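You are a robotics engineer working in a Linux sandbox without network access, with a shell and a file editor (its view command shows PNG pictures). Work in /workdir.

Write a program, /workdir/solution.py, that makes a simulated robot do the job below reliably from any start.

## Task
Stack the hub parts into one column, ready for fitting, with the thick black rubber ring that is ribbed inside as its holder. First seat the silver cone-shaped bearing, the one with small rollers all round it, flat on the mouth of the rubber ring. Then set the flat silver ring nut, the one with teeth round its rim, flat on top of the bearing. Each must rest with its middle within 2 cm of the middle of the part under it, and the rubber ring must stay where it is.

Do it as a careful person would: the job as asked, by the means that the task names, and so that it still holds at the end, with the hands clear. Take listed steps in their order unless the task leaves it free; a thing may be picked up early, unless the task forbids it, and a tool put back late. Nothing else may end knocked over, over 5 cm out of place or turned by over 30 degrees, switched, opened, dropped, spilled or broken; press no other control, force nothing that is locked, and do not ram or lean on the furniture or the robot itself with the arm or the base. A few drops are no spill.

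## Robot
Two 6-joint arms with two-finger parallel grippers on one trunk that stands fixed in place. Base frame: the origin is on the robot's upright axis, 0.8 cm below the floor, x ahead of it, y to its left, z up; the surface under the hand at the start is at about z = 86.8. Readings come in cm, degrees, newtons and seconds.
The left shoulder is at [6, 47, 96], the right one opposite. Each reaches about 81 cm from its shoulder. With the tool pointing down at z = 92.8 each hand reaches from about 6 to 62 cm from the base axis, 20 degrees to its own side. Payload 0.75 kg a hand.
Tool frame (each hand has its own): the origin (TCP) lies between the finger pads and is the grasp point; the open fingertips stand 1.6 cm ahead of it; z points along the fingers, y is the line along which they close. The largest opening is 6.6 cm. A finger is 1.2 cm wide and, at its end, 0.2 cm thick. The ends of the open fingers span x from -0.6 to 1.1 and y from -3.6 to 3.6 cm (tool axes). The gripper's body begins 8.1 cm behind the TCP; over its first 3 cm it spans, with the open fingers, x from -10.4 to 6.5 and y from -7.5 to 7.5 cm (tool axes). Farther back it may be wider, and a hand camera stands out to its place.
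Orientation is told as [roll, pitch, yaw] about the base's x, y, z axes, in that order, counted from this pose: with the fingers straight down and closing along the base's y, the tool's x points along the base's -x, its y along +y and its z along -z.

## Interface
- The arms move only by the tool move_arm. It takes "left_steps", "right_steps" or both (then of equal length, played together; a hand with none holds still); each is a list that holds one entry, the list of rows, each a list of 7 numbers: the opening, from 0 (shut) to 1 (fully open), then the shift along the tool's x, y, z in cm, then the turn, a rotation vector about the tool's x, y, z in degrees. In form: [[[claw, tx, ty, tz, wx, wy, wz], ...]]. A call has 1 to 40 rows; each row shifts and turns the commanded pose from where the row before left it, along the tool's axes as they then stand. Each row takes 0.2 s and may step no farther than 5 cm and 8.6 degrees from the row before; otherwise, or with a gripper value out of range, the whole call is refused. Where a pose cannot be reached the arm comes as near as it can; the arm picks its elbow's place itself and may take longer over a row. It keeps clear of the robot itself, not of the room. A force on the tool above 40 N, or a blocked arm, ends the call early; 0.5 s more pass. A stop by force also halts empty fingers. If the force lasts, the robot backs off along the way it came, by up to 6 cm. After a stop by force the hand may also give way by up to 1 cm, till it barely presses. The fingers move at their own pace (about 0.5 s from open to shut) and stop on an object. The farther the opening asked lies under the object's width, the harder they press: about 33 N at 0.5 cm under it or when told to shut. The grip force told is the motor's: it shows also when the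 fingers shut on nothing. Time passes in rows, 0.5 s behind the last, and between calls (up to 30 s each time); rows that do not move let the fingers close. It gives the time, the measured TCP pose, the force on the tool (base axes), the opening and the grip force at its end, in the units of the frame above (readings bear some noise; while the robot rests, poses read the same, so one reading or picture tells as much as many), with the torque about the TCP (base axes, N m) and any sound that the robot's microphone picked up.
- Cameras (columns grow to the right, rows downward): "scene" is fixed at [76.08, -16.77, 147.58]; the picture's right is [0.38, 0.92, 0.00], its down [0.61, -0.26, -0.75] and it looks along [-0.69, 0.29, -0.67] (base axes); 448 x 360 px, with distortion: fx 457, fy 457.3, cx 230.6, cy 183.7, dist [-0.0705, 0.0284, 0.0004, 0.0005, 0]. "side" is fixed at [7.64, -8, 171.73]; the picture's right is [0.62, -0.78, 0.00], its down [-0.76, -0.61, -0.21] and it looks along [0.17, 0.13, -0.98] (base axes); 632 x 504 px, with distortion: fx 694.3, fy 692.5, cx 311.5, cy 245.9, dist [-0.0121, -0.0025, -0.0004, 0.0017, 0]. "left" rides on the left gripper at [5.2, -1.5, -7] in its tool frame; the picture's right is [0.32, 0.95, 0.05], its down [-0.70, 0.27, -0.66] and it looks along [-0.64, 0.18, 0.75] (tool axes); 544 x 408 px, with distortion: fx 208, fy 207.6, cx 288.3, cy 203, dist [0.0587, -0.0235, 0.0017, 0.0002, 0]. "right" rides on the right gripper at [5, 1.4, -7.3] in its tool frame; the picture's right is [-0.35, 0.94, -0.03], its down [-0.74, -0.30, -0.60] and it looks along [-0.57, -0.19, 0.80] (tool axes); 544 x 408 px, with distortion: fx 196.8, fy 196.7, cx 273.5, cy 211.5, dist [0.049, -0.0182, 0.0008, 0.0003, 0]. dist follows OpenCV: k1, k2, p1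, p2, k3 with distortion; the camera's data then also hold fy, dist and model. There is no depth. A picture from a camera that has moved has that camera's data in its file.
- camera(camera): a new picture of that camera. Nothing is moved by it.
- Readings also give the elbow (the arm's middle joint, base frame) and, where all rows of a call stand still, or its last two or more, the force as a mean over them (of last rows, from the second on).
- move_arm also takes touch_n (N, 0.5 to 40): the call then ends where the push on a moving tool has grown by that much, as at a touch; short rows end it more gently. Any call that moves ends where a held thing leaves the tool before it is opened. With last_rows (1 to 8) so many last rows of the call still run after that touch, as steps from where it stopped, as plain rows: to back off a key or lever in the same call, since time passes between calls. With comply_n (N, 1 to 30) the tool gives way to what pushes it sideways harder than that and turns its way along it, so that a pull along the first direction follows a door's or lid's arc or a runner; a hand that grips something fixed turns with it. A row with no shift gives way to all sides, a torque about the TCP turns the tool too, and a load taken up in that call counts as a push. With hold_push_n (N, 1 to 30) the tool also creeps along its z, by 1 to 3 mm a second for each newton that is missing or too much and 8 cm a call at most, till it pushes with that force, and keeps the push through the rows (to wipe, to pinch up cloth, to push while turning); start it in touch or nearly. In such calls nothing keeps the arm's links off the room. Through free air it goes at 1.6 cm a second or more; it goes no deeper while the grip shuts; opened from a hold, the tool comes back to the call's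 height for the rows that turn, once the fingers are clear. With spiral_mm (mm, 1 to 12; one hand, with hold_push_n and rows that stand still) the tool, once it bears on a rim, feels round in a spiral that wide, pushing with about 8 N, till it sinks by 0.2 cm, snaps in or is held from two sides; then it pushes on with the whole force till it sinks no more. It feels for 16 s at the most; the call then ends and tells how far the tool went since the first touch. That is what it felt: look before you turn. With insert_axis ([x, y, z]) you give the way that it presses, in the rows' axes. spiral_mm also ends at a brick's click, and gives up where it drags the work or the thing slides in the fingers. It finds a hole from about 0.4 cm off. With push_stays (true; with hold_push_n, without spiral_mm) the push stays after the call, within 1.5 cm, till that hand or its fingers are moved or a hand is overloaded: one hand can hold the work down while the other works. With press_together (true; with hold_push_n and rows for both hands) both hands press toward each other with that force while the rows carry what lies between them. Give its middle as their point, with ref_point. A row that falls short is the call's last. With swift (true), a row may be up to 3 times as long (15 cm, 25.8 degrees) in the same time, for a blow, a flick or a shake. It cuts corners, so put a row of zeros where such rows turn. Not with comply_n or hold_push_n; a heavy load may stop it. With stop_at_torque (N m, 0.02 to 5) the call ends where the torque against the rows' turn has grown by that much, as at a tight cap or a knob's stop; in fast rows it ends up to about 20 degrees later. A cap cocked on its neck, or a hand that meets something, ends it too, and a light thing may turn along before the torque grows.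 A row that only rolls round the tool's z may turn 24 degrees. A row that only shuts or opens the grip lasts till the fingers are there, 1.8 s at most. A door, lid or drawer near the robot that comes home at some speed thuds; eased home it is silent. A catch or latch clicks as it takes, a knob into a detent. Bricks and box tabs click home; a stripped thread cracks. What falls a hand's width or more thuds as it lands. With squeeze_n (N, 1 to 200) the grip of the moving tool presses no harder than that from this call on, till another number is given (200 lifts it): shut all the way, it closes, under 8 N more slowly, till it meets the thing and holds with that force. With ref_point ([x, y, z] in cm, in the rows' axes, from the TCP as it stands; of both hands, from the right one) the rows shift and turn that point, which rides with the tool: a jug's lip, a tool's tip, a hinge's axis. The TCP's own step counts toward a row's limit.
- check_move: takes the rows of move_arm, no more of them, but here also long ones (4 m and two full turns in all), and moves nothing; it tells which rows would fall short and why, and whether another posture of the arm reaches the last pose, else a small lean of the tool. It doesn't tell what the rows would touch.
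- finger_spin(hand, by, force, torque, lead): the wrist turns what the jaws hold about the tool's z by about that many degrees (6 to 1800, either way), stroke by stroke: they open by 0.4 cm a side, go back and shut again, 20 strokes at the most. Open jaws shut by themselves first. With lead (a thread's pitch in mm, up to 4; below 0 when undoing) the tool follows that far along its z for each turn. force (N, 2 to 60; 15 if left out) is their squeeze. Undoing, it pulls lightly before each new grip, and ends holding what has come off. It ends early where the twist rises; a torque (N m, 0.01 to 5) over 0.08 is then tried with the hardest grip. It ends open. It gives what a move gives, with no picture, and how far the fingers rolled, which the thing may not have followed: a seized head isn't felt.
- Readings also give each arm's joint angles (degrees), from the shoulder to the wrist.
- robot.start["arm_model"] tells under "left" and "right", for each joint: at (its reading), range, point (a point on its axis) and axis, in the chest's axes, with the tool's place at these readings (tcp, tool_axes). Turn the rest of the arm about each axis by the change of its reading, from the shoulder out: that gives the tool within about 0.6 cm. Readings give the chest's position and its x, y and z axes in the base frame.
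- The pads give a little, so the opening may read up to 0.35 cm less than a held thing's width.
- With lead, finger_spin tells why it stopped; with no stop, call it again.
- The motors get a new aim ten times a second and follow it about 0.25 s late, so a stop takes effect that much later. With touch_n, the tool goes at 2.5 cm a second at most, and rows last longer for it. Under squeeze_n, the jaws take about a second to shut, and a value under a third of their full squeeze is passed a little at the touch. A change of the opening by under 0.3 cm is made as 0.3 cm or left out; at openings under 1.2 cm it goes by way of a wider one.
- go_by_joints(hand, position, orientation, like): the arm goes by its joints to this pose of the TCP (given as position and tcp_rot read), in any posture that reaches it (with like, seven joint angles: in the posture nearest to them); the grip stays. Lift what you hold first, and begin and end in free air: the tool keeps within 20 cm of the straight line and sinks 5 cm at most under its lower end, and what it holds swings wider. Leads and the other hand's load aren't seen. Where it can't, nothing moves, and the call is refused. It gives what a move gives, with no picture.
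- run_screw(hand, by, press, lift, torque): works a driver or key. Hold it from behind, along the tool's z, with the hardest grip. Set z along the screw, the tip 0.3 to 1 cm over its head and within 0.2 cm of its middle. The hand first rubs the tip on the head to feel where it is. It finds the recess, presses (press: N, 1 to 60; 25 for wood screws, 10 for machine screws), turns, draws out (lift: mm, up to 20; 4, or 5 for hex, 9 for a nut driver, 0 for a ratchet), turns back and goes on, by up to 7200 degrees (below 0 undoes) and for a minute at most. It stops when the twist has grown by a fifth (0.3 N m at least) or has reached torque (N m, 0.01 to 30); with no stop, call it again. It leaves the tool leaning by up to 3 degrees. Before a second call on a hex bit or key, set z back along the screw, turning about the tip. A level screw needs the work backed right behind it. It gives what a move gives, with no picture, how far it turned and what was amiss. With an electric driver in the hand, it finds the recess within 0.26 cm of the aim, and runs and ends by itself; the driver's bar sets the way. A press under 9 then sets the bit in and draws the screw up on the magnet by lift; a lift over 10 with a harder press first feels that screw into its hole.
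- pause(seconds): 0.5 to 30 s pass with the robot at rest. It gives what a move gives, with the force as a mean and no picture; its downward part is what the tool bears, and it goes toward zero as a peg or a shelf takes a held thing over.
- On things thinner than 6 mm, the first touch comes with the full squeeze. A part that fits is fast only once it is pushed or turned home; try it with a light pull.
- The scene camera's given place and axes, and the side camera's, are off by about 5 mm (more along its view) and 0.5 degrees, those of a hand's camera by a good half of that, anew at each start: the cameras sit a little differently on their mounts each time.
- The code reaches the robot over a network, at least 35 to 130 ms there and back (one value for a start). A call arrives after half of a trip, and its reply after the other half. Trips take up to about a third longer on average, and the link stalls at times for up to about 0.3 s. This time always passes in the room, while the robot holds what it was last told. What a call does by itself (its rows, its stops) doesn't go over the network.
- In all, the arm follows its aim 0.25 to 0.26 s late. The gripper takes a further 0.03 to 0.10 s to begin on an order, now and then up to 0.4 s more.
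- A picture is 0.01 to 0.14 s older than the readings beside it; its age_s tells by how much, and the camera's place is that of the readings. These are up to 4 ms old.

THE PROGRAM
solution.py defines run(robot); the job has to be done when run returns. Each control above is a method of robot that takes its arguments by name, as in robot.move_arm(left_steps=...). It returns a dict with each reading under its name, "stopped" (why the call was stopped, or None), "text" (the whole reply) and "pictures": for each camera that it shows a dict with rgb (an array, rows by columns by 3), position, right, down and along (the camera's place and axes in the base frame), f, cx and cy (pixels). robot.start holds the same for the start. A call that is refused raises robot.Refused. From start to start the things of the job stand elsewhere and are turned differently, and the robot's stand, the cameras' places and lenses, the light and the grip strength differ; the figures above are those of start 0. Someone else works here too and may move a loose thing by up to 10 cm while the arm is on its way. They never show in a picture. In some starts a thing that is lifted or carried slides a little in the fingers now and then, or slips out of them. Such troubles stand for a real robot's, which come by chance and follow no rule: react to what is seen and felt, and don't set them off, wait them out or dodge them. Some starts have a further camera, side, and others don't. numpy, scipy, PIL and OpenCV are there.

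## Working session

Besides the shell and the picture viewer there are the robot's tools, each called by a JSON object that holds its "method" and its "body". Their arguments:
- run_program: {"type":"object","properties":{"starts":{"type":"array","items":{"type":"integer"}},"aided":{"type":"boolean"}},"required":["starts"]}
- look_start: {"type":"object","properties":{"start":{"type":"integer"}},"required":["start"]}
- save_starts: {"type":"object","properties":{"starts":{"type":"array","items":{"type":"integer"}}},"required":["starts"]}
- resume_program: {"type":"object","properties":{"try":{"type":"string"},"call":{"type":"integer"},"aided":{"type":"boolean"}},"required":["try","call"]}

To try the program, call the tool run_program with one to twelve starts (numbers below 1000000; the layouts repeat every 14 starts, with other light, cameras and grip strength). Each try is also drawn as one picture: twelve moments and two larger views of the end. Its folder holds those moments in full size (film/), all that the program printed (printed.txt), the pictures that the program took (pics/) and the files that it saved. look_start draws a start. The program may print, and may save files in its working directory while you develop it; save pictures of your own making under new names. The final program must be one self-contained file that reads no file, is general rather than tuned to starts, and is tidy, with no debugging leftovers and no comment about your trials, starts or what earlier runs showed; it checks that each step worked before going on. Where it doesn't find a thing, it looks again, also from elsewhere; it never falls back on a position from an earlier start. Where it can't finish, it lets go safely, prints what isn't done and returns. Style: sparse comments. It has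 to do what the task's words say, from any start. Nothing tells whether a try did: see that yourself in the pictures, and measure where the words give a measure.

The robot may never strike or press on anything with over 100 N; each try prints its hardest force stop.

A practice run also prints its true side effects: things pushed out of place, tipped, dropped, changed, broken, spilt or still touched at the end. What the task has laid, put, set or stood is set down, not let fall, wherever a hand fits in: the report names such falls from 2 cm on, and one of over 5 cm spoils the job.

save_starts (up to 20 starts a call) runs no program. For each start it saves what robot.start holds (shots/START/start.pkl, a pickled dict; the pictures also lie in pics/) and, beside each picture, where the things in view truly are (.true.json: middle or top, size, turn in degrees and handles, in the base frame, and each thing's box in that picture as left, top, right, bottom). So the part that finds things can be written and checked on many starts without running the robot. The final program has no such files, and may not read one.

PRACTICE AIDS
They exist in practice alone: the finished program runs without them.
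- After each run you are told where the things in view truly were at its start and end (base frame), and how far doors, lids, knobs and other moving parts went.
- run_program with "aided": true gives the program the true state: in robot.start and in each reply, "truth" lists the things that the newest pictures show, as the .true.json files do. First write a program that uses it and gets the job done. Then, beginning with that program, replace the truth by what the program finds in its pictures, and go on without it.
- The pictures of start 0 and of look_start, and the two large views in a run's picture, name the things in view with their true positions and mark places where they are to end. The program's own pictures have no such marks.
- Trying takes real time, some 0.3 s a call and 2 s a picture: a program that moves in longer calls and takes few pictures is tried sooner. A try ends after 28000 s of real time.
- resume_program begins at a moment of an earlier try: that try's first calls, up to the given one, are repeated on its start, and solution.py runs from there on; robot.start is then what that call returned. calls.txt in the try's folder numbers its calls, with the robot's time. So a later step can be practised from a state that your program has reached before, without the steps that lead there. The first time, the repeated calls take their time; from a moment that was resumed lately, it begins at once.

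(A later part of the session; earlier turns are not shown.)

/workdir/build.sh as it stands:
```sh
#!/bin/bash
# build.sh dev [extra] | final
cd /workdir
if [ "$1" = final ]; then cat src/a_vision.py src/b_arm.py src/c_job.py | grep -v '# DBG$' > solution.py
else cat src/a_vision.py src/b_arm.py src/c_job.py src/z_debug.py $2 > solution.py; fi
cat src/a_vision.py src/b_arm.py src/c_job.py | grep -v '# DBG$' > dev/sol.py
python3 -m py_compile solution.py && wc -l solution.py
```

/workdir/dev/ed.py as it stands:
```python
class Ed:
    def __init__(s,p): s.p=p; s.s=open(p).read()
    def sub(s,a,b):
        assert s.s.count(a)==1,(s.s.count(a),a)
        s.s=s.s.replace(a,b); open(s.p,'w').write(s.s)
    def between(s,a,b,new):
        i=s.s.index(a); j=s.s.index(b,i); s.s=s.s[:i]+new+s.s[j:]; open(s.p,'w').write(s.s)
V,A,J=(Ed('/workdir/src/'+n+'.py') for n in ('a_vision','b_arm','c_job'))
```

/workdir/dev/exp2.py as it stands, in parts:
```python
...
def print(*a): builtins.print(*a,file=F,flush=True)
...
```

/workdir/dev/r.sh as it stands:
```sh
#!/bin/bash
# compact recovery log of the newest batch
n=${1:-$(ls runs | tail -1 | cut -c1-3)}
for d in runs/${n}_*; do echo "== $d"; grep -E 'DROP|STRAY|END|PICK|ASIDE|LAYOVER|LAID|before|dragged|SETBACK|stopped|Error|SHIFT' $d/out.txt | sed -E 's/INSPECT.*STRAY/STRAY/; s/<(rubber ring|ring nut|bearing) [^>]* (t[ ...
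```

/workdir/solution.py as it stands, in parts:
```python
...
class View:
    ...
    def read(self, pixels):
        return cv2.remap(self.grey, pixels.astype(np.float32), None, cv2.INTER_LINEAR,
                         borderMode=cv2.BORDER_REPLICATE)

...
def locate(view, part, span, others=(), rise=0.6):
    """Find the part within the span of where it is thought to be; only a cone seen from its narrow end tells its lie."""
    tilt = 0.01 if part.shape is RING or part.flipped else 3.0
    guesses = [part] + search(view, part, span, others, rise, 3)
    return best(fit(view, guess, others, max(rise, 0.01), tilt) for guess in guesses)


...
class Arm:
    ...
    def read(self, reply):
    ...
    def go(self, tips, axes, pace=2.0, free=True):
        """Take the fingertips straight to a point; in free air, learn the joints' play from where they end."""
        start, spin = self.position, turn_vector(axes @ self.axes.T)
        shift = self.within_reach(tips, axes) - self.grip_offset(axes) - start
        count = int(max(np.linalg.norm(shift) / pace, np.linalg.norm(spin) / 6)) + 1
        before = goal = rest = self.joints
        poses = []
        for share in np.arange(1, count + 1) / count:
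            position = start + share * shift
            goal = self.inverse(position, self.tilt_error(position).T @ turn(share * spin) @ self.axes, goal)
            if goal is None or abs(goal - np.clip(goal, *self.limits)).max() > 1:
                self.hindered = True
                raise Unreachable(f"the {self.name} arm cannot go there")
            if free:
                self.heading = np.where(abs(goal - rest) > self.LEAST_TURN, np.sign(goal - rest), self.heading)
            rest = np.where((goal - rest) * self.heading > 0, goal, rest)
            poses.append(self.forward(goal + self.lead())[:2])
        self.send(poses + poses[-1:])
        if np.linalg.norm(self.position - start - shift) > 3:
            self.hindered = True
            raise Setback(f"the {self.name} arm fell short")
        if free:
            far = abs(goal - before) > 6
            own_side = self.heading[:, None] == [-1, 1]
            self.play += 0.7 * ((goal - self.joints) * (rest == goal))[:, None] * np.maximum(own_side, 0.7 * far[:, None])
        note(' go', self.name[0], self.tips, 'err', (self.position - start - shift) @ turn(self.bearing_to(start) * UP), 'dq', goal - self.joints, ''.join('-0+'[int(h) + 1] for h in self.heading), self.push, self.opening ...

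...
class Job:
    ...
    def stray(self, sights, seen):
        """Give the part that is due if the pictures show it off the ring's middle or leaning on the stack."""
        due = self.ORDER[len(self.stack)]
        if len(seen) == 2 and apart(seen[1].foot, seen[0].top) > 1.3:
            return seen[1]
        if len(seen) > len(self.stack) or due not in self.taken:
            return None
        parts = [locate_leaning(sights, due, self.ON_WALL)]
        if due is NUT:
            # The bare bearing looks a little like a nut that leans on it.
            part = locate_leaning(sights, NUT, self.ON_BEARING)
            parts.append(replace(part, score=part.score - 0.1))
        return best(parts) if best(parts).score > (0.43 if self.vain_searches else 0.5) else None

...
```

{"method": "resume_program", "body": {"try": "018_start31", "call": 153, "aided": true}}

```text
start 31: the program ran to its end; ended at 443 s after 227 calls; force stops 0; side effects: none; picture: runs/034_start31/film.png
truly, at the start (base frame, cm): taper roller bearing middle [38.5, 14.7, 87.3], turned 11.0 degrees; ribbed rubber ring middle [37.1, 2.0, 88.0], turned 80.0 degrees; toothed ring nut middle [52.9, -5.4, 87.1], turned 83.0 degrees; push-fit air connector middle [65.1, -14.7, 87.9], turned 166.0 degrees; rusty mounting plate middle [65.2, -8.2, 87.2], turned -58.0 degrees; long guard bracket middle [63.2, 7.8, 87.5], turned -142.0 degrees; bolt gauge block middle [54.6, -41.4, 89.1], turned -92.0 degrees; rusty stud hook middle [67.0, 15.4, 87.7], turned -159.0 degrees; adjustable link rod middle [67.5, 4.5, 87.6], turned 130.0 degrees; stepped clamp middle [70.1, 22.7, 87.2], turned 30.0 degrees; air tube middle [72.5, -22.2, 87.1]; grey mounting plate middle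 [73.7, -0.3, 87.4], turned 56.0 degrees
truly, at the end (base frame, cm): taper roller bearing middle [37.1, 2.1, 90.1], turned -2.0 degrees; ribbed rubber ring middle [37.2, 2.0, 88.0], turned 79.0 degrees; toothed ring nut middle [37.1, 2.1, 91.4], turned -76.0 degrees; bolt gauge block middle [54.6, -41.4, 89.1], turned -92.0 degrees; sorting tray middle [58.9, -57.2, 88.3], turned -89.0 degrees; sorting tray middle [70.1, -43.9, 88.3], turned -93.0 degrees; eight millimetre washer middle [61.7, -61.2, 87.0], turned -101.0 degrees; push-fit air connector middle [65.1, -14.7, 87.9], turned 166.0 degrees; stepped clamp middle [70.1, 22.7, 87.2], turned 30.0 degrees; six by twenty hex bolt middle [73.0, -40.8, 87.4], turned 92.0 degrees; rusty stud hook middle [67.0, 15.4, 87.7], turned -159.0 degrees
truly, parts that move: parts scale tare button slides from 0 (shut) to 2 (open) mm: -0 at the start, -0 to -0 on the way, -0 at the end
Setback: the ring nut is nowhere to be seen
Done: the bearing sits on the rubber ring, and the ring nut on the bearing.
```

{"method": "resume_program", "body": {"try": "018_start16", "call": 148, "aided": true}}

```text
start 16: the program ran to its end; ended at 344 s after 164 calls; force stops 0; side effects: none; picture: runs/035_start16/film.png
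truly, at the start (base frame, cm): taper roller bearing middle [40.1, 15.7, 87.6], turned -34.0 degrees; ribbed rubber ring middle [41.5, 3.4, 88.3], turned 47.0 degrees; toothed ring nut middle [41.6, -7.4, 87.4], turned 126.0 degrees; rusty stud hook middle [61.7, 19.1, 88.0], turned -113.0 degrees; push-fit air connector middle [64.6, -12.2, 88.2], turned 170.0 degrees; rusty mounting plate middle [64.2, -5.7, 87.5], turned -54.0 degrees; long guard bracket middle [62.9, 10.6, 87.8], turned -140.0 degrees; adjustable link rod middle [65.5, 7.1, 87.9], turned 134.0 degrees; bolt gauge block middle [59.6, -40.1, 89.4], turned -92.0 degrees; parts scale tare button middle [53.6, 46.9, 88.8], slid to -0.0 (shut 0.0, open 0.2); rod end middle [70.4, 12.0, 87.6], turned 134.0 degrees; air tube middle [72.6, -19.1, 87.4]; stepped clamp middle [68.8, 29.7, 87.5], turned -11.0 degrees; slide clip middle [72.3, 20.2, 87.4], turned -142.0 degrees; grey mounting plate middle [72.5, 2.9, 87.7], turned 52.0 degrees
truly, at the end (base frame, cm): taper roller bearing middle [41.6, 3.5, 90.4], turned -47.0 degrees; ribbed rubber ring middle [41.5, 3.4, 88.3], turned 47.0 degrees; toothed ring nut middle [41.5, 3.6, 91.7], turned -165.0 degrees; bolt gauge block middle [59.6, -40.1, 89.4], turned -92.0 degrees; sorting tray middle [61.8, -55.0, 88.6], turned -85.0 degrees; rusty stud hook middle [61.7, 19.1, 88.0], turned -113.0 degrees; stepped clamp middle [68.8, 29.7, 87.5], turned -11.0 degrees; sorting tray middle [71.9, -40.9, 88.6], turned -89.0 degrees; push-fit air connector middle [64.6, -12.2, 88.2], turned 170.0 degrees; long guard bracket middle [62.9, 10.6, 87.8], turned -140.0 degrees
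truly, parts that move: parts scale tare button slides from 0 (shut) to 2 (open) mm: -0 at the start, -0 to -0 on the way, -0 at the end
Setback: the ring nut is nowhere to be seen
Setback: the fingers do not get down beside the ring nut
Done: the bearing sits on the rubber ring, and the ring nut on the bearing.
```

```bash
cd /workdir && for n in 032 033 034 035; do W=1100 dev/r.sh $n; done; grep -v ' go [lr]' runs/032_start2/out.txt | grep -E 'follow|touched|gripped|PICK|SETB' | sed -E 's/<(rubber ring|ring nut|bearing) \[[^]]*\]/</g; s/ skew.*//' | cut -c1-100 | sed -n '2,26p'
```

```text
== runs/032_start2
37 SB nut is nowhere to be seen|46 STRAY t62|46 PICK right t62 22 40|60 !! 7.8 stopped in row 3 (right hand): the held thing left the tool;|60 SETBACK stopped in row 3 (right hand): the held thing left the tool|71 STRAY t62|71 PICK right t62 40 50|78 SB nut is no longer where it was|87 STRAY t62|87 PICK right t62 36 40|94 SB nut is no longer where it was|103 STRAY t62|103 PICK right t62 37 50|112 SB nut is no longer where it was|121 STRAY t62|121 PICK right t62 37 50|139 SB nut is no longer where it was|148 STRAY t62|148 PICK left t62 14 -50|164 !! 13.3 stopped in row 3 (left hand): the held thing left the tool|164 SB nut lost|182 PICK right t62 35 0|204 LAYOVER [34. -10. 86.7] 48 45 180|212 b t90|216 dragged t29 -0.0 7.9|224 LAID 3 0|228 PICK right t0 19 0|275 END 3 ([-0.1, -0.3, 2.1], 3) ([0.2, 0.1, 1.3], 3)
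== runs/033_start36
37 SB nut is nowhere to be seen|44 STRAY t33|44 PICK left t33 0 120|62 LAYOVER [48. 16. 86.0] 48 -45 0|66 b t83|70 dragged t143 -0.1 4.8|75 LAID 1 180|80 PICK left t180 0 30|101 ASIDE [34. 24. 86.0] 0.1|118 LAID 1 180|126 PICK left t180 35 30|147 LAYOVER [40. 30. 86.0] 48 -45 180|154 b t98|157 !! 2.3 stopped in row 9 (left hand): the held thing left the tool;|157 SB nut lost|173 PICK left t0 0 -30|220 END 3 ([0.1, 0.0, 2.1], 1) ([0.2, -0.1, 1.3], 1)
== runs/034_start31
35 SB nut is nowhere to be seen|44 STRAY t141|44 PICK right t141 36 70|58 ASIDE [36. -10. 86.9] 0.5|77 LAID 1 180|82 PICK right t180 35 30|102 LAYOVER [46. -12. 86.9] 48 45 180|109 b t98|113 dragged t86 0.8 0.6|121 LAID 1 180|125 PICK right t180 35 30|144 LAYOVER [52. -20. 86.9] 48 -45 180|151 b t97|155 dragged t61 0.7 -2.8|163 LAID 1 0|167 PICK right t0 10 30|222 END 3 ([-0.1, 0.1, 2.1], 1) ([0.0, 0.0, 1.3], 1)
== runs/035_start16
36 SB nut is nowhere to be seen|45 STRAY t100|45 PICK right t100 32 50|61 SB fingers do not get down beside the nut|70 STRAY t101|70 PICK right t101 36 60|88 LAYOVER [34. -10. 86.7] 48 45 0|93 b t88|97 dragged t18 -0.1 9.2|102 LAID 1 0|110 PICK right t0 21 -30|159 END 3 ([0.1, 0.1, 2.1], 1) ([-0.1, 0.1, 1.3], 1)
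46 PICK right < tilt [3.6 -52.5] sc 0.67 d [-1.34 2.29 0.86] t62> 22 40
50 follow < tilt [-2.1 -50.6] sc 0.67 d [-0.21 1.03 0.29] t62>
52 follow < tilt [-1.7 -49.7] sc 0.64 d [-0.26 1.12 0.04] t62>
54 follow < tilt [-1.1 -49.9] sc 0.64 d [-0.32 0.93 0.16] t62>
59 follow < tilt [0.8 -43.1] sc 0.72 d [-0.35 0.88 0.42] t62>
59 touched [0.14 -0.07 -0.06] -0.28
60 SETBACK stopped in row 3 (right hand): the held thing left the tool; the commanded pose is now th
71 PICK right < tilt [28. -24.6] sc 0.46 d [1.37 4.32 2.19] t62> 40 50
76 follow < tilt [28.9 -18.1] sc 0.48 d [1.47 3.84 2.86] t62>
78 follow < tilt [26.8 -21.8] sc 0.37 d [1.36 4.14 2.27] t62>
78 SETBACK the ring nut is no longer where it was
87 PICK right < tilt [37.2 -11.6] sc 0.50 d [1.71 5.02 2.26] t62> 36 40
92 follow < tilt [40.9 0.9] sc 0.57 d [1.58 4.49 2.75] t62>
94 follow < tilt [30.2 -15.1] sc 0.36 d [0.91 4.51 3.2 ] t62>
94 SETBACK the ring nut is no longer where it was
103 PICK right < tilt [20.6 -31.3] sc 0.46 d [1.07 3.92 2.09] t62> 37 50
108 follow < tilt [23.7 -33.3] sc 0.50 d [0.13 4.49 2.59] t62>
110 follow < tilt [27.2 -27.5] sc 0.56 d [1.46 2.65 2.81] t62>
112 follow < tilt [17.1 -20.4] sc 0.38 d [0.81 5. 2.43] t62>
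112 SETBACK the ring nut is no longer where it was
121 PICK right < tilt [21.9 -30.7] sc 0.46 d [1.11 3.85 1.95] t62> 37 50
126 follow < tilt [20.6 -29.4] sc 0.51 d [0.03 4.91 2.34] t62>
128 follow < tilt [26. -31.] sc 0.58 d [1.54 2.62 2.82] t62>
130 follow < tilt [22.7 -19.3] sc 0.41 d [1.03 4.28 2.64] t62>
139 follow < tilt [19.3 -21.7] sc 0.36 d [-0.1 3.83 2.86] t62>
```

```bash
cd /workdir && PYTHONPATH=dev python3 - <<'E'
from ed import *
J.sub('part.score - 0.1))','part.score - 0.11))')
J.sub('(0.43 if self.vain_searches else 0.5)','(0.46 if self.vain_searches else 0.5)')
E
./build.sh final; awk 'length>120{print FILENAME":"NR": "length}' solution.py; python3 -m pyflakes solution.py 2>&1 | head; grep -n -i -E 'note\(|DBG|open\(|pickle|truth|trial|earlier' solution.py; python3 - <<'E'
import ast,re
s=open('/workdir/solution.py').read(); t=ast.parse(s)
names=[n.name for n in ast.walk(t) if isinstance(n,(ast.FunctionDef,ast.ClassDef))]
names+=re.findall(r'^\s*([A-Z_]{3,})\b',s,re.M)
for n in sorted(set(names)):
    if len(re.findall(r'\b'+n+r'\b',s))<2: print('unused',n)
print(sum(l.strip().startswith('#') for l in s.splitlines()),'comments',s.count('"""')//2,'docstrings')
E
rm -rf src_v2; cp -r src src_v2
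```

```text
1174 solution.py
solution.py:359: 121
solution.py:657: 122
python3.13: No module named pyflakes
unused run
10 comments 56 docstrings
```

```bash
cd /workdir && sed -n '359p;657p' solution.py; PYTHONPATH=dev python3 - <<'E'
from ed import *
V.sub('"""Find the part within the span of where it is thought to be; only a cone seen from its narrow end tells its lie."""','"""Find the part within the span of where it is thought to be; only a cone\'s narrow end tells its lie."""')
A.sub('''            far = abs(goal - before) > 6
            own_side = self.heading[:, None] == [-1, 1]
            self.play += 0.7 * ((goal - self.joints) * (rest == goal))[:, None] * np.maximum(own_side, 0.7 * far[:, None])
''','''            own_side, far = self.heading[:, None] == [-1, 1], abs(goal - before)[:, None] > 6
            self.play += 0.7 * ((goal - self.joints) * (rest == goal))[:, None] * np.maximum(own_side, 0.7 * far)
''')
E
./build.sh final; awk 'length>120' solution.py; md5sum solution.py; cp solution.py dev/final_v2.py; rm -rf src_v2; cp -r src src_v2
```

```text
    """Find the part within the span of where it is thought to be; only a cone seen from its narrow end tells its lie."""
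            self.play += 0.7 * ((goal - self.joints) * (rest == goal))[:, None] * np.maximum(own_side, 0.7 * far[:, None])
1173 solution.py
e50f87ab89e94f29ca4e2196f997dea3  solution.py
```

{"method": "run_program", "body": {"starts": [46,47,48,49,50,51,52,53,1000,2023,31417,77772]}}

```text
start 46: the program ran to its end; ended at 124 s after 112 calls; force stops 0; side effects: none; picture: runs/036_start46/film.png
truly, at the start (base frame, cm): taper roller bearing middle [47.6, 17.1, 86.3], turned 30.0 degrees; ribbed rubber ring middle [35.7, -1.1, 86.9], turned 40.0 degrees; toothed ring nut middle [45.5, -17.9, 86.1], turned -9.0 degrees; rusty stud hook middle [58.3, 8.6, 86.6], turned -137.0 degrees; long guard bracket middle [59.7, 3.3, 86.4], turned -144.0 degrees; adjustable link rod middle [62.0, -0.3, 86.5], turned 131.0 degrees; stepped clamp middle [63.7, 19.2, 86.1], turned 59.0 degrees; rusty mounting plate middle [59.9, -13.0, 86.1], turned -57.0 degrees; parts scale tare button middle [52.8, 40.1, 87.4], slid to -0.0 (shut 0.0, open 0.2); push-fit air connector middle [59.9, -19.5, 86.9], turned 166.0 degrees; rod end middle [67.3, 4.2, 86.3], turned 131.0 degrees; slide clip middle [69.7, 12.3, 86.0], turned -146.0 degrees; grey mounting plate middle [68.0, -6.8, 86.3], turned 57.0 degrees
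truly, at the end (base frame, cm): taper roller bearing middle [35.8, -1.1, 89.0], turned 8.0 degrees; ribbed rubber ring middle [35.7, -1.1, 86.9], turned 41.0 degrees; toothed ring nut middle [35.8, -1.1, 90.3], turned 12.0 degrees; parts scale tare button middle [52.8, 40.1, 87.4], slid to -0.0 (shut 0.0, open 0.2); bolt gauge block middle [54.3, -48.6, 88.0], turned -90.0 degrees; parts scale middle [61.2, 45.8, 86.4], turned -88.0 degrees; push-fit air connector middle [59.9, -19.5, 86.9], turned 166.0 degrees; sorting tray middle [54.3, -62.1, 87.3], turned -88.0 degrees; six by twenty hex bolt middle [65.8, -45.4, 86.3], turned -78.0 degrees; sorting tray middle [65.3, -48.7, 87.3], turned -92.0 degrees; stepped clamp middle [63.7, 19.2, 86.1], turned 59.0 degrees; air tube middle [67.4, -27.0, 86.1]; six by twenty hex bolt middle [68.2, -45.5, 86.3], turned 93.0 degrees; rusty mounting plate middle [59.9, -13.0, 86.1], turned -57.0 degrees; scouring pad middle [35.3, 73.5, 86.0]; eight millimetre washer middle [57.1, -66.1, 86.0], turned -100.0 degrees
truly, parts that move: parts scale tare button slides from 0 (shut) to 2 (open) mm: -0 at the start, -0 to -0 on the way, -0 at the end; cleaner timer dial turns from 0 (shut) to 180 (open) degrees: 0 at the start, 0 to 0 on the way, 0 at the end
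Done: the bearing sits on the rubber ring, and the ring nut on the bearing.

start 47: the program ran to its end; ended at 98 s after 97 calls; force stops 0; side effects: none; picture: runs/036_start47/film.png
truly, at the start (base frame, cm): taper roller bearing middle [47.2, 19.6, 85.8], turned 53.0 degrees; ribbed rubber ring middle [39.5, 4.7, 86.5], turned -91.0 degrees; toothed ring nut middle [37.3, -10.1, 85.6], turned -88.0 degrees; push-fit air connector middle [61.4, -16.8, 86.4], turned 164.0 degrees; rusty mounting plate middle [61.6, -10.3, 85.7], turned -59.0 degrees; rusty stud hook middle [60.4, 8.0, 86.2], turned -80.0 degrees; adjustable link rod middle [64.2, 2.3, 86.1], turned 129.0 degrees; long guard bracket middle [62.0, 6.0, 86.0], turned -146.0 degrees; grey mounting plate middle [69.4, -2.8, 85.9], turned 44.0 degrees; air tube middle [68.6, -24.5, 85.6]; parts scale tare button middle [56.2, 44.6, 87.0], slid to -0.0 (shut 0.0, open 0.2); stepped clamp middle [66.6, 20.1, 85.7], turned 28.0 degrees; rod end middle [69.6, 6.6, 85.8], turned 129.0 degrees; bolt gauge block middle [54.8, -45.7, 87.6], turned -92.0 degrees; long link strap middle [74.4, -7.8, 85.2], turned -152.0 degrees
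truly, at the end (base frame, cm): taper roller bearing middle [39.5, 4.7, 88.6], turned 34.0 degrees; ribbed rubber ring middle [39.5, 4.7, 86.5], turned -91.0 degrees; toothed ring nut middle [39.6, 4.6, 89.9], turned -82.0 degrees; bolt gauge block middle [54.8, -45.7, 87.6], turned -92.0 degrees; parts scale tare button middle [56.2, 44.6, 87.0], slid to -0.0 (shut 0.0, open 0.2); sorting tray middle [54.2, -59.1, 86.8], turned -90.0 degrees; six by twenty hex bolt middle [63.8, -42.9, 85.9], turned 100.0 degrees; six by twenty hex bolt middle [66.4, -42.9, 85.9], turned -80.0 degrees; sorting tray middle [65.8, -46.1, 86.8], turned -94.0 degrees; push-fit air connector middle [61.4, -16.8, 86.4], turned 164.0 degrees; parts scale middle [65.4, 49.0, 86.0], turned -97.0 degrees; six by twenty hex bolt middle [68.7, -43.0, 85.9], turned 91.0 degrees; stepped clamp middle [66.6, 20.1, 85.7], turned 28.0 degrees; air tube middle [68.6, -24.5, 85.6]; rusty mounting plate middle [61.6, -10.3, 85.7], turned -59.0 degrees; rusty stud hook middle [60.4, 8.0, 86.2], turned -80.0 degrees
truly, parts that move: parts scale tare button slides from 0 (shut) to 2 (open) mm: -0 at the start, -0 to -0 on the way, -0 at the end
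Done: the bearing sits on the rubber ring, and the ring nut on the bearing.

start 48: the program ran to its end; ended at 98 s after 96 calls; force stops 0; side effects: none; picture: runs/036_start48/film.png
truly, at the start (base frame, cm): taper roller bearing middle [38.7, 28.5, 87.5], turned 72.0 degrees; ribbed rubber ring middle [38.0, 13.8, 88.1], turned 153.0 degrees; toothed ring nut middle [47.4, 8.9, 87.3], turned 88.0 degrees; parts scale tare button middle [50.2, 51.1, 88.7], slid to -0.0 (shut 0.0, open 0.2); parts scale middle [59.2, 55.9, 87.6], turned -95.0 degrees; stepped clamp middle [61.5, 29.9, 87.4], turned -1.0 degrees; rusty stud hook middle [57.4, 21.7, 87.9], turned -119.0 degrees; rusty mounting plate middle [61.1, -2.0, 87.4], turned -55.0 degrees; push-fit air connector middle [61.3, -8.5, 88.1], turned 169.0 degrees; adjustable link rod middle [62.6, 10.8, 87.7], turned 133.0 degrees; long guard bracket middle [60.1, 14.3, 87.6], turned -141.0 degrees; channel bracket middle [70.4, 37.8, 88.6], turned 88.0 degrees; grey mounting plate middle [69.6, 7.0, 87.6], turned 71.0 degrees; slide clip middle [69.6, 23.8, 87.2], turned -143.0 degrees
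truly, at the end (base frame, cm): taper roller bearing middle [37.9, 13.9, 90.3], turned 54.0 degrees; ribbed rubber ring middle [38.0, 13.8, 88.1], turned 153.0 degrees; toothed ring nut middle [38.0, 13.8, 91.6], turned 89.0 degrees; parts scale tare button middle [50.2, 51.1, 88.7], slid to -0.0 (shut 0.0, open 0.2); bolt gauge block middle [57.2, -37.8, 89.2], turned -87.0 degrees; sorting tray middle [57.8, -51.3, 88.5], turned -85.0 degrees; rusty stud hook middle [57.4, 21.7, 87.9], turned -119.0 degrees; stepped clamp middle [61.5, 29.9, 87.4], turned -1.0 degrees; parts scale middle [59.2, 55.9, 87.6], turned -95.0 degrees; sorting tray middle [68.2, -37.3, 88.5], turned -89.0 degrees; six by twenty hex bolt middle [68.6, -34.0, 87.5], turned -75.0 degrees; long guard bracket middle [60.1, 14.3, 87.6], turned -141.0 degrees; channel bracket middle [70.4, 37.8, 88.6], turned 88.0 degrees; six by twenty hex bolt middle [70.9, -34.0, 87.5], turned 95.0 degrees; axle bolt middle [60.9, -63.7, 89.7], turned -87.0 degrees; sorting tray middle [68.8, -50.8, 88.5], turned -87.0 degrees
truly, parts that move: parts scale tare button slides from 0 (shut) to 2 (open) mm: -0 at the start, -0 to -0 on the way, -0 at the end
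Done: the bearing sits on the rubber ring, and the ring nut on the bearing.

start 49: the program ran to its end; ended at 103 s after 97 calls; force stops 0; side effects: none; picture: runs/036_start49/film.png
truly, at the start (base frame, cm): taper roller bearing middle [32.9, 8.0, 86.1], turned 55.0 degrees; ribbed rubber ring middle [42.0, 4.3, 86.8], turned 123.0 degrees; toothed ring nut middle [46.5, -26.4, 85.9], turned 103.0 degrees; push-fit air connector middle [62.6, -22.5, 86.7], turned 160.0 degrees; rusty stud hook middle [66.7, 8.8, 86.5], turned -106.0 degrees; rusty mounting plate middle [63.4, -16.0, 86.0], turned -64.0 degrees; long guard bracket middle [65.1, 0.2, 86.3], turned -151.0 degrees; adjustable link rod middle [67.0, -3.7, 86.4], turned 124.0 degrees; parts scale tare button middle [62.0, 39.0, 87.3], slid to -0.0 (shut 0.0, open 0.2); rod end middle [72.7, 0.2, 86.1], turned 124.0 degrees; stepped clamp middle [74.2, 17.1, 86.0], turned 27.0 degrees
truly, at the end (base frame, cm): taper roller bearing middle [42.1, 4.3, 88.9], turned 58.0 degrees; ribbed rubber ring middle [42.0, 4.3, 86.8], turned 123.0 degrees; toothed ring nut middle [42.4, 4.2, 90.2], turned 130.0 degrees; bolt gauge block middle [53.6, -50.7, 87.9], turned -97.0 degrees; parts scale tare button middle [62.0, 39.0, 87.3], slid to -0.0 (shut 0.0, open 0.2); push-fit air connector middle [62.6, -22.5, 86.7], turned 160.0 degrees; sorting tray middle [52.0, -64.1, 87.1], turned -95.0 degrees; sorting tray middle [64.6, -52.0, 87.1], turned -99.0 degrees; air tube middle [69.2, -30.7, 85.9]; rusty mounting plate middle [63.4, -16.0, 86.0], turned -64.0 degrees; eight millimetre washer middle [54.3, -68.4, 85.8], turned -107.0 degrees; parts scale middle [71.4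, 43.0, 86.3], turned -100.0 degrees; scouring pad middle [49.1, 72.8, 85.9]
truly, parts that move: parts scale tare button slides from 0 (shut) to 2 (open) mm: -0 at the start, -0 to -0 on the way, -0 at the end
Done: the bearing sits on the rubber ring, and the ring nut on the bearing.

start 50: the program ran to its end; ended at 148 s after 146 calls; force stops 0; side effects: none; picture: runs/036_start50/film.png
truly, at the start (base frame, cm): taper roller bearing middle [28.4, 24.1, 86.8], turned 35.0 degrees; ribbed rubber ring middle [36.7, 13.1, 87.5], turned -61.0 degrees; toothed ring nut middle [44.3, -12.5, 86.6], turned 166.0 degrees; rusty stud hook middle [60.0, 19.6, 87.2], turned -126.0 degrees; rusty mounting plate middle [63.7, -4.7, 86.7], turned -51.0 degrees; push-fit air connector middle [64.4, -11.2, 87.4], turned 173.0 degrees; long guard bracket middle [61.7, 11.5, 87.0], turned -138.0 degrees; adjustable link rod middle [64.4, 8.2, 87.1], turned 137.0 degrees; parts scale tare button middle [55.2, 43.2, 88.0], slid to -0.0 (shut 0.0, open 0.2); grey mounting plate middle [70.0, 2.2, 86.9], turned 73.0 degrees
truly, at the end (base frame, cm): taper roller bearing middle [36.8, 13.2, 89.6], turned 33.0 degrees; ribbed rubber ring middle [36.7, 13.1, 87.5], turned -61.0 degrees; toothed ring nut middle [36.8, 13.1, 90.9], turned -151.0 degrees; parts scale tare button middle [55.2, 43.2, 88.0], slid to -0.0 (shut 0.0, open 0.2); bolt gauge block middle [62.0, -40.7, 88.6], turned -84.0 degrees; parts scale middle [57.5, 53.2, 87.0], turned -46.0 degrees; rusty stud hook middle [60.0, 19.6, 87.2], turned -126.0 degrees; sorting tray middle [63.4, -54.1, 87.8], turned -82.0 degrees; stepped clamp middle [68.2, 27.5, 86.7], turned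 22.0 degrees; long guard bracket middle [61.7, 11.5, 87.0], turned -138.0 degrees; channel bracket middle [72.9, 35.7, 87.9], turned 88.0 degrees; sorting tray middle [73.0, -39.5, 87.8], turned -86.0 degrees; six by twenty hex bolt middle [73.1, -36.2, 86.9], turned -72.0 degrees; push-fit air connector middle [64.4, -11.2, 87.4], turned 173.0 degrees
truly, parts that move: parts scale tare button slides from 0 (shut) to 2 (open) mm: -0 at the start, -0 to -0 on the way, -0 at the end
Done: the bearing sits on the rubber ring, and the ring nut on the bearing.

start 51: the program ran to its end; ended at 108 s after 99 calls; force stops 0; side effects: none; picture: runs/036_start51/film.png
truly, at the start (base frame, cm): taper roller bearing middle [46.6, 18.4, 86.1], turned 2.0 degrees; ribbed rubber ring middle [44.4, -2.1, 86.8], turned -152.0 degrees; toothed ring nut middle [48.1, -15.2, 86.0], turned 146.0 degrees; rusty mounting plate middle [63.2, -19.5, 86.0], turned -62.0 degrees; push-fit air connector middle [62.6, -26.0, 86.8], turned 162.0 degrees; rusty stud hook middle [62.1, 0.3, 86.5], turned -109.0 degrees; long guard bracket middle [63.4, -3.9, 86.3], turned -147.0 degrees; adjustable link rod middle [66.3, -7.0, 86.4], turned 126.0 degrees; parts scale tare button middle [59.0, 35.6, 87.3], slid to -0.0 (shut 0.0, open 0.2); stepped clamp middle [69.1, 10.8, 86.0], turned -7.0 degrees; grey mounting plate middle [73.8, -13.6, 86.2], turned 67.0 degrees; rod end middle [71.9, -2.9, 86.2], turned 126.0 degrees
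truly, at the end (base frame, cm): taper roller bearing middle [44.5, -2.2, 88.9], turned -8.0 degrees; ribbed rubber ring middle [44.4, -2.1, 86.8], turned -152.0 degrees; toothed ring nut middle [44.4, -2.1, 90.2], turned 156.0 degrees; parts scale tare button middle [59.0, 35.6, 87.3], slid to -0.0 (shut 0.0, open 0.2); bolt gauge block middle [54.8, -54.6, 87.9], turned -95.0 degrees; push-fit air connector middle [62.6, -26.0, 86.8], turned 162.0 degrees; six by twenty hex bolt middle [64.0, -52.2, 86.2], turned 98.0 degrees; scouring pad middle [45.4, 68.6, 85.9]; parts scale middle [68.7, 38.8, 86.3], turned -104.0 degrees; rusty mounting plate middle [63.2, -19.5, 86.0], turned -62.0 degrees; six by twenty hex bolt middle [66.6, -52.3, 86.2], turned -83.0 degrees; air tube middle [69.6, -34.0, 86.0]; sorting tray middle [53.7, -68.0, 87.2], turned -93.0 degrees; sorting tray middle [65.8, -55.5, 87.2], turned -97.0 degrees; six by twenty hex bolt middle [68.9, -52.5, 86.2], turned 88.0 degrees
truly, parts that move: parts scale tare button slides from 0 (shut) to 2 (open) mm: -0 at the start, -0 to -0 on the way, -0 at the end
Done: the bearing sits on the rubber ring, and the ring nut on the bearing.

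start 52: the program ran to its end; ended at 241 s after 208 calls; force stops 0; side effects: none; picture: runs/036_start52/film.png
truly, at the start (base frame, cm): taper roller bearing middle [49.8, 24.7, 86.0], turned 144.0 degrees; ribbed rubber ring middle [33.2, -6.3, 86.7], turned 89.0 degrees; toothed ring nut middle [42.2, -11.7, 85.8], turned 2.0 degrees; rusty stud hook middle [59.1, 13.2, 86.4], turned -116.0 degrees; long guard bracket middle [62.6, 5.3, 86.2], turned -144.0 degrees; adjustable link rod middle [64.9, 1.6, 86.3], turned 130.0 degrees; stepped clamp middle [66.0, 23.8, 85.9], turned 11.0 degrees; push-fit air connector middle [62.6, -17.5, 86.6], turned 166.0 degrees; rusty mounting plate middle [62.7, -11.1, 85.9], turned -58.0 degrees; rod end middle [70.1, 6.1, 86.0], turned 130.0 degrees; slide clip middle [72.9, 16.2, 85.8], turned 178.0 degrees
truly, at the end (base frame, cm): taper roller bearing middle [33.3, -6.5, 88.8], turned 113.0 degrees; ribbed rubber ring middle [33.2, -6.3, 86.7], turned 89.0 degrees; toothed ring nut middle [33.3, -6.7, 90.1], turned -92.0 degrees; bolt gauge block middle [56.4, -44.4, 87.8], turned -100.0 degrees; parts scale middle [64.2, 47.8, 86.2], turned -88.0 degrees; sorting tray middle [56.9, -60.1, 87.0], turned -88.0 degrees; six by twenty hex bolt middle [65.9, -43.6, 86.1], turned 102.0 degrees; rusty stud hook middle [59.1, 13.2, 86.4], turned -116.0 degrees; push-fit air connector middle [62.6, -17.5, 86.6], turned 166.0 degrees; stepped clamp middle [66.0, 23.8, 85.9], turned 11.0 degrees; six by twenty hex bolt middle [68.5, -43.5, 86.1], turned -78.0 degrees; sorting tray middle [68.0, -46.7, 87.0], turned -92.0 degrees; eight millimetre washer middle [59.7, -64.1, 85.8], turned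 -100.0 degrees; air tube middle [70.1, -25.0, 85.8]; rusty mounting plate middle [62.7, -11.1, 85.9], turned -58.0 degrees; scouring pad middle [38.4, 75.5, 85.8]
truly, parts that move: parts scale tare button slides from 0 (shut) to 2 (open) mm: -0 at the start, -0 to -0 on the way, -0 at the end
Setback: the ring nut left the fingers
Done: the bearing sits on the rubber ring, and the ring nut on the bearing.

start 53: the program ran to its end; ended at 109 s after 106 calls; force stops 0; side effects: none; picture: runs/036_start53/film.png
truly, at the start (base frame, cm): taper roller bearing middle [36.1, 20.2, 87.2], turned -159.0 degrees; ribbed rubber ring middle [40.0, 5.7, 87.8], turned -44.0 degrees; toothed ring nut middle [47.5, -16.7, 87.0], turned -164.0 degrees; rusty stud hook middle [61.1, 18.8, 87.5], turned -163.0 degrees; long guard bracket middle [61.9, 10.7, 87.3], turned -144.0 degrees; adjustable link rod middle [64.2, 7.1, 87.4], turned 131.0 degrees; rusty mounting plate middle [62.0, -5.6, 87.1], turned -57.0 degrees; bolt gauge block middle [51.9, -36.7, 88.9], turned -99.0 degrees; push-fit air connector middle [62.0, -12.1, 87.8], turned 166.0 degrees; stepped clamp middle [67.5, 29.4, 87.0], turned 38.0 degrees; parts scale tare button middle [55.0, 47.5, 88.3], slid to -0.0 (shut 0.0, open 0.2); rod end middle [69.5, 11.6, 87.2], turned 131.0 degrees; slide clip middle [71.9, 19.7, 86.9], turned -146.0 degrees
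truly, at the end (base frame, cm): taper roller bearing middle [40.1, 5.5, 90.0], turned -169.0 degrees; ribbed rubber ring middle [40.0, 5.7, 87.8], turned -44.0 degrees; toothed ring nut middle [40.2, 5.6, 91.3], turned -141.0 degrees; bolt gauge block middle [51.9, -36.7, 88.9], turned -99.0 degrees; parts scale tare button middle [55.0, 47.5, 88.3], slid to -0.0 (shut 0.0, open 0.2); sorting tray middle [56.3, -54.7, 88.2], turned -88.0 degrees; rusty stud hook middle [61.1, 18.8, 87.5], turned -163.0 degrees; sorting tray middle [67.4, -41.2, 88.2], turned -92.0 degrees; six by twenty hex bolt middle [67.9, -38.0, 87.2], turned -78.0 degrees; parts scale middle [63.4, 53.3, 87.3], turned -88.0 degrees; stepped clamp middle [67.5, 29.4, 87.0], turned 38.0 degrees; push-fit air connector middle [62.0, -12.1, 87.8], turned 166.0 degrees; sorting tray middle [67.3, -54.7, 88.2], turned -90.0 degrees; axle bolt middle [58.8, -67.2, 89.4], turned -90.0 degrees; axle nut middle [58.8, -67.2, 88.1], turned -90.0 degrees; long guard bracket middle [61.9, 10.7, 87.3], turned -144.0 degrees
truly, parts that move: parts scale tare button slides from 0 (shut) to 2 (open) mm: -0 at the start, -0 to -0 on the way, -0 at the end
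Done: the bearing sits on the rubber ring, and the ring nut on the bearing.

start 1000: the program ran to its end; ended at 96 s after 95 calls; force stops 0; side effects: none; picture: runs/036_start1000/film.png
truly, at the start (base frame, cm): taper roller bearing middle [38.7, 28.5, 87.5], turned 72.0 degrees; ribbed rubber ring middle [38.0, 13.8, 88.1], turned 153.0 degrees; toothed ring nut middle [47.4, 8.9, 87.3], turned 88.0 degrees; eight millimetre washer middle [57.5, -47.2, 87.2], turned -98.0 degrees; sorting tray middle [57.8, -51.3, 88.5], turned -85.0 degrees; bolt gauge block middle [57.2, -37.8, 89.2], turned -87.0 degrees; eight millimetre washer middle [59.9, -46.9, 87.2], turned 85.0 degrees; eight millimetre washer middle [60.8, -55.1, 87.2], turned -97.0 degrees; axle bolt middle [60.9, -63.7, 89.7], turned -87.0 degrees; parts scale tare button middle [50.2, 51.1, 88.7], slid to -0.0 (shut 0.0, open 0.2); axle nut middle [60.9, -63.7, 88.4], turned -87.0 degrees; sorting tray middle [68.8, -50.8, 88.5], turned -87.0 degrees; eight millimetre nut middle [69.0, -47.2, 87.5], turned -87.0 degrees; sorting tray middle [68.2, -37.3, 88.5], turned -89.0 degrees; eight millimetre nut middle [70.9, -48.8, 87.5], turned 82.0 degrees; eight millimetre nut middle [71.3, -46.5, 87.5], turned -87.0 degrees
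truly, at the end (base frame, cm): taper roller bearing middle [38.1, 13.7, 90.3], turned 58.0 degrees; ribbed rubber ring middle [38.0, 13.8, 88.1], turned 153.0 degrees; toothed ring nut middle [38.2, 13.6, 91.6], turned 90.0 degrees; bolt gauge block middle [57.2, -37.8, 89.2], turned -87.0 degrees; parts scale tare button middle [50.2, 51.1, 88.7], slid to -0.0 (shut 0.0, open 0.2); sorting tray middle [57.8, -51.3, 88.5], turned -85.0 degrees; rusty stud hook middle [57.4, 21.7, 87.9], turned -119.0 degrees; stepped clamp middle [61.5, 29.9, 87.4], turned -1.0 degrees; parts scale middle [59.2, 55.9, 87.6], turned -95.0 degrees; sorting tray middle [68.2, -37.3, 88.5], turned -89.0 degrees; six by twenty hex bolt middle [68.6, -34.0, 87.5], turned -75.0 degrees; long guard bracket middle [60.1, 14.3, 87.6], turned -141.0 degrees; channel bracket middle [70.4, 37.8, 88.6], turned 88.0 degrees; six by twenty hex bolt middle [70.9, -34.0, 87.5], turned 95.0 degrees; axle bolt middle [60.9, -63.7, 89.7], turned -87.0 degrees; sorting tray middle [68.8, -50.8, 88.5], turned -87.0 degrees
truly, parts that move: parts scale tare button slides from 0 (shut) to 2 (open) mm: -0 at the start, -0 to -0 on the way, -0 at the end
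Done: the bearing sits on the rubber ring, and the ring nut on the bearing.

start 2023: the program ran to its end; ended at 109 s after 99 calls; force stops 0; side effects: none; picture: runs/036_start2023/film.png
truly, at the start (base frame, cm): taper roller bearing middle [32.9, 8.0, 86.1], turned 55.0 degrees; ribbed rubber ring middle [42.0, 4.3, 86.8], turned 123.0 degrees; toothed ring nut middle [46.5, -26.4, 85.9], turned 103.0 degrees; push-fit air connector middle [62.6, -22.4, 86.7], turned 160.0 degrees; rusty mounting plate middle [63.4, -16.0, 86.0], turned -64.0 degrees; bolt gauge block middle [53.7, -50.7, 87.9], turned -97.0 degrees; adjustable link rod middle [67.0, -3.6, 86.4], turned 124.0 degrees; air tube middle [69.2, -30.7, 85.9]; long guard bracket middle [65.1, 0.2, 86.3], turned -151.0 degrees; air tube middle [73.2, -30.7, 85.9]; long link strap middle [76.3, -14.6, 85.5], turned -157.0 degrees
truly, at the end (base frame, cm): taper roller bearing middle [42.1, 4.3, 88.9], turned 56.0 degrees; ribbed rubber ring middle [42.0, 4.3, 86.8], turned 123.0 degrees; toothed ring nut middle [42.2, 4.4, 90.2], turned 130.0 degrees; bolt gauge block middle [53.7, -50.7, 87.9], turned -97.0 degrees; parts scale tare button middle [62.0, 39.0, 87.3], slid to -0.0 (shut 0.0, open 0.2); push-fit air connector middle [62.6, -22.4, 86.7], turned 160.0 degrees; sorting tray middle [52.0, -64.1, 87.1], turned -95.0 degrees; sorting tray middle [64.6, -52.0, 87.1], turned -99.0 degrees; air tube middle [69.2, -30.7, 85.9]; rusty mounting plate middle [63.4, -16.0, 86.0], turned -64.0 degrees; eight millimetre washer middle [54.3, -68.4, 85.8], turned -107.0 degrees; parts scale middle [71.4, 43.0, 86.3], turned -100.0 degrees; scouring pad middle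 [49.1, 72.8, 85.9]
truly, parts that move: parts scale tare button slides from 0 (shut) to 2 (open) mm: -0 at the start, -0 to -0 on the way, -0 at the end
Done: the bearing sits on the rubber ring, and the ring nut on the bearing.

start 31417: the program ran to its end; ended at 109 s after 107 calls; force stops 0; side effects: none; picture: runs/036_start31417/film.png
truly, at the start (base frame, cm): taper roller bearing middle [50.0, 18.8, 87.2], turned -65.0 degrees; ribbed rubber ring middle [36.1, 4.2, 87.8], turned 60.0 degrees; toothed ring nut middle [53.8, -10.3, 87.0], turned 132.0 degrees; rusty stud hook middle [62.3, 11.6, 87.6], turned -108.0 degrees; long guard bracket middle [65.4, 7.6, 87.3], turned -145.0 degrees; adjustable link rod middle [67.7, 3.9, 87.4], turned 130.0 degrees; stepped clamp middle [68.8, 20.0, 87.1], turned 10.0 degrees; push-fit air connector middle [65.3, -15.2, 87.8], turned 166.0 degrees; parts scale tare button middle [59.0, 44.4, 88.4], slid to -0.0 (shut 0.0, open 0.2); rusty mounting plate middle [65.4, -8.8, 87.1], turned -58.0 degrees
truly, at the end (base frame, cm): taper roller bearing middle [36.1, 3.8, 90.0], turned -86.0 degrees; ribbed rubber ring middle [36.1, 4.2, 87.8], turned 60.0 degrees; toothed ring nut middle [36.1, 3.8, 91.3], turned 158.0 degrees; parts scale tare button middle [59.0, 44.4, 88.4], slid to -0.0 (shut 0.0, open 0.2); bolt gauge block middle [59.3, -44.3, 88.9], turned -91.0 degrees; sorting tray middle [59.1, -57.8, 88.2], turned -89.0 degrees; parts scale middle [67.5, 50.1, 87.3], turned -89.0 degrees; rusty stud hook middle [62.3, 11.6, 87.6], turned -108.0 degrees; six by twenty hex bolt middle [70.9, -41.2, 87.2], turned -79.0 degrees; sorting tray middle [70.3, -44.5, 88.2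], turned -93.0 degrees; push-fit air connector middle [65.3, -15.2, 87.8], turned 166.0 degrees; stepped clamp middle [68.8, 20.0, 87.1], turned 10.0 degrees
truly, parts that move: parts scale tare button slides from 0 (shut) to 2 (open) mm: -0 at the start, -0 to -0 on the way, -0 at the end
Done: the bearing sits on the rubber ring, and the ring nut on the bearing.

start 77772: the program ran to its end; ended at 93 s after 96 calls; force stops 0; side effects: none; picture: runs/036_start77772/film.png
truly, at the start (base frame, cm): taper roller bearing middle [40.1, 15.7, 87.6], turned -34.0 degrees; ribbed rubber ring middle [41.5, 3.5, 88.3], turned 47.0 degrees; toothed ring nut middle [41.6, -7.4, 87.4], turned 126.0 degrees; rusty stud hook middle [61.7, 19.2, 88.0], turned -113.0 degrees; push-fit air connector middle [64.6, -12.1, 88.2], turned 170.0 degrees; rusty mounting plate middle [64.2, -5.6, 87.5], turned -54.0 degrees; long guard bracket middle [62.9, 10.6, 87.8], turned -140.0 degrees; adjustable link rod middle [65.5, 7.2, 87.9], turned 134.0 degrees; bolt gauge block middle [59.6, -40.1, 89.4], turned -92.0 degrees; parts scale tare button middle [53.6, 46.9, 88.8], slid to -0.0 (shut 0.0, open 0.2); rod end middle [70.4, 12.0, 87.6], turned 134.0 degrees; air tube middle [72.6, -19.1, 87.4]; stepped clamp middle [68.8, 29.7, 87.5], turned -11.0 degrees; slide clip middle [72.3, 20.3, 87.4], turned -142.0 degrees; grey mounting plate middle [72.5, 2.9, 87.7], turned 52.0 degrees
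truly, at the end (base frame, cm): taper roller bearing middle [41.4, 3.3, 90.4], turned -45.0 degrees; ribbed rubber ring middle [41.5, 3.5, 88.3], turned 47.0 degrees; toothed ring nut middle [41.4, 3.5, 91.7], turned 134.0 degrees; bolt gauge block middle [59.6, -40.1, 89.4], turned -92.0 degrees; eight millimetre washer middle [59.1, -51.5, 87.4], turned 82.0 degrees; parts scale middle [61.7, 53.2, 87.8], turned -84.0 degrees; sorting tray middle [61.8, -55.0, 88.6], turned -84.0 degrees; rusty stud hook middle [61.7, 19.2, 88.0], turned -113.0 degrees; six by twenty hex bolt middle [69.6, -37.9, 87.7], turned 106.0 degrees; stepped clamp middle [68.8, 29.7, 87.5], turned -11.0 degrees; sorting tray middle [71.9, -40.9, 88.6], turned -88.0 degrees; six by twenty hex bolt middle [72.2, -37.6, 87.7], turned -74.0 degrees; push-fit air connector middle [64.6, -12.1, 88.2], turned 170.0 degrees
truly, parts that move: parts scale tare button slides from 0 (shut) to 2 (open) mm: -0 at the start, -0 to -0 on the way, -0 at the end
Done: the bearing sits on the rubber ring, and the ring nut on the bearing.
```

```bash
cd /workdir && md5sum solution.py dev/final_v2.py && ls runs | tail -15 && ls runs/036_start52 && cat runs/036_start52/printed.txt
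```

```text
e50f87ab89e94f29ca4e2196f997dea3  solution.py
e50f87ab89e94f29ca4e2196f997dea3  dev/final_v2.py
033_start36
034_start31
035_start16
036_start1000
036_start2023
036_start31417
036_start46
036_start47
036_start48
036_start49
036_start50
036_start51
036_start52
036_start53
036_start77772
calls.txt
film
film.png
pics
printed.txt
solution.py
Setback: the ring nut left the fingers
Done: the bearing sits on the rubber ring, and the ring nut on the bearing.
```

```bash
cd /workdir && cat runs/036_start52/calls.txt | cut -c1-220 | head -150
```

```text
1 2.6 s move_arm
2 5.4 s move_arm
3 5.5 s camera
4 5.8 s camera
5 5.9 s camera
6 8.7 s move_arm
7 8.8 s camera
8 10.4 s move_arm
9 12.8 s move_arm
10 15.0 s move_arm
11 15.1 s camera
12 17.0 s move_arm
13 17.1 s camera
14 18.2 s move_arm
15 18.3 s camera
16 19.4 s move_arm
17 19.5 s camera
18 20.6 s move_arm
19 21.6 s move_arm
20 22.6 s move_arm
21 23.6 s move_arm
22 24.6 s move_arm
23 25.6 s move_arm
24 26.6 s move_arm
25 26.7 s camera
26 27.8 s move_arm
27 29.8 s move_arm
28 30.6 s move_arm
29 31.8 s move_arm
30 31.9 s camera
31 33.4 s move_arm
32 37.2 s move_arm
33 37.3 s camera
34 38.4 s move_arm
35 40.2 s move_arm
36 40.3 s camera
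37 41.5 s move_arm
38 41.6 s camera
39 42.9 s move_arm
40 43.8 s move_arm
41 44.8 s move_arm
42 45.8 s move_arm
43 46.8 s move_arm
44 47.8 s move_arm
45 48.8 s move_arm
46 49.8 s move_arm
47 50.8 s move_arm
48 51.8 s move_arm
49 52.8 s move_arm
50 53.8 s move_arm
51 54.8 s move_arm
52 55.8 s move_arm
53 55.9 s camera
54 56.9 s move_arm
55 58.3 s move_arm
56 59.7 s move_arm
57 61.1 s move_arm
58 62.3 s move_arm
59 63.5 s move_arm
60 63.6 s camera
61 64.0 s camera
62 64.1 s camera
63 66.4 s move_arm
64 69.6 s move_arm
65 72.1 s move_arm
66 72.2 s camera
67 74.0 s move_arm
68 74.1 s camera
69 75.2 s move_arm
70 75.3 s camera
71 76.4 s move_arm
72 76.5 s camera
73 77.6 s move_arm
74 78.6 s move_arm
75 79.6 s move_arm
76 80.6 s move_arm
77 81.6 s move_arm
78 82.6 s move_arm
79 83.6 s move_arm
80 84.6 s move_arm
81 84.7 s camera
82 85.8 s move_arm
83 88.0 s move_arm
84 88.8 s move_arm
85 90.0 s move_arm
86 90.1 s camera
87 91.6 s move_arm
88 92.6 s move_arm
89 92.7 s camera
90 94.0 s move_arm
91 96.6 s move_arm
92 97.4 s move_arm
93 98.8 s move_arm
94 100.2 s move_arm
95 101.8 s move_arm
96 102.8 s move_arm
97 102.8 s camera
98 104.1 s move_arm
99 106.5 s move_arm
100 106.6 s camera
101 111.0 s move_arm
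102 111.1 s camera
103 113.3 s camera
104 113.4 s camera
105 117.1 s move_arm
106 120.2 s move_arm
107 120.3 s camera
108 122.1 s move_arm
109 123.9 s move_arm
110 124.0 s camera
111 125.5 s move_arm
112 125.6 s camera
113 126.9 s move_arm
114 127.0 s camera
115 128.2 s move_arm
116 128.3 s camera
117 129.4 s move_arm
118 130.4 s move_arm
119 131.4 s move_arm
120 132.4 s move_arm
121 133.3 s move_arm
122 134.3 s move_arm
123 135.3 s move_arm
124 136.3 s move_arm
125 136.4 s camera
126 137.8 s move_arm
127 137.9 s camera
128 139.0 s move_arm
129 139.1 s camera
130 140.2 s move_arm
131 141.2 s move_arm
132 142.2 s move_arm
133 143.2 s move_arm
134 144.2 s move_arm
135 145.2 s move_arm
136 146.2 s move_arm
137 146.3 s camera
138 147.4 s move_arm
139 149.7 s move_arm
140 150.4 s move_arm
141 151.8 s move_arm
142 154.7 s move_arm
143 157.1 s move_arm
144 158.3 s move_arm
145 162.1 s move_arm
146 165.9 s move_arm
147 167.1 s move_arm
148 168.3 s move_arm
149 172.7 s move_arm
150 174.9 s move_arm
```

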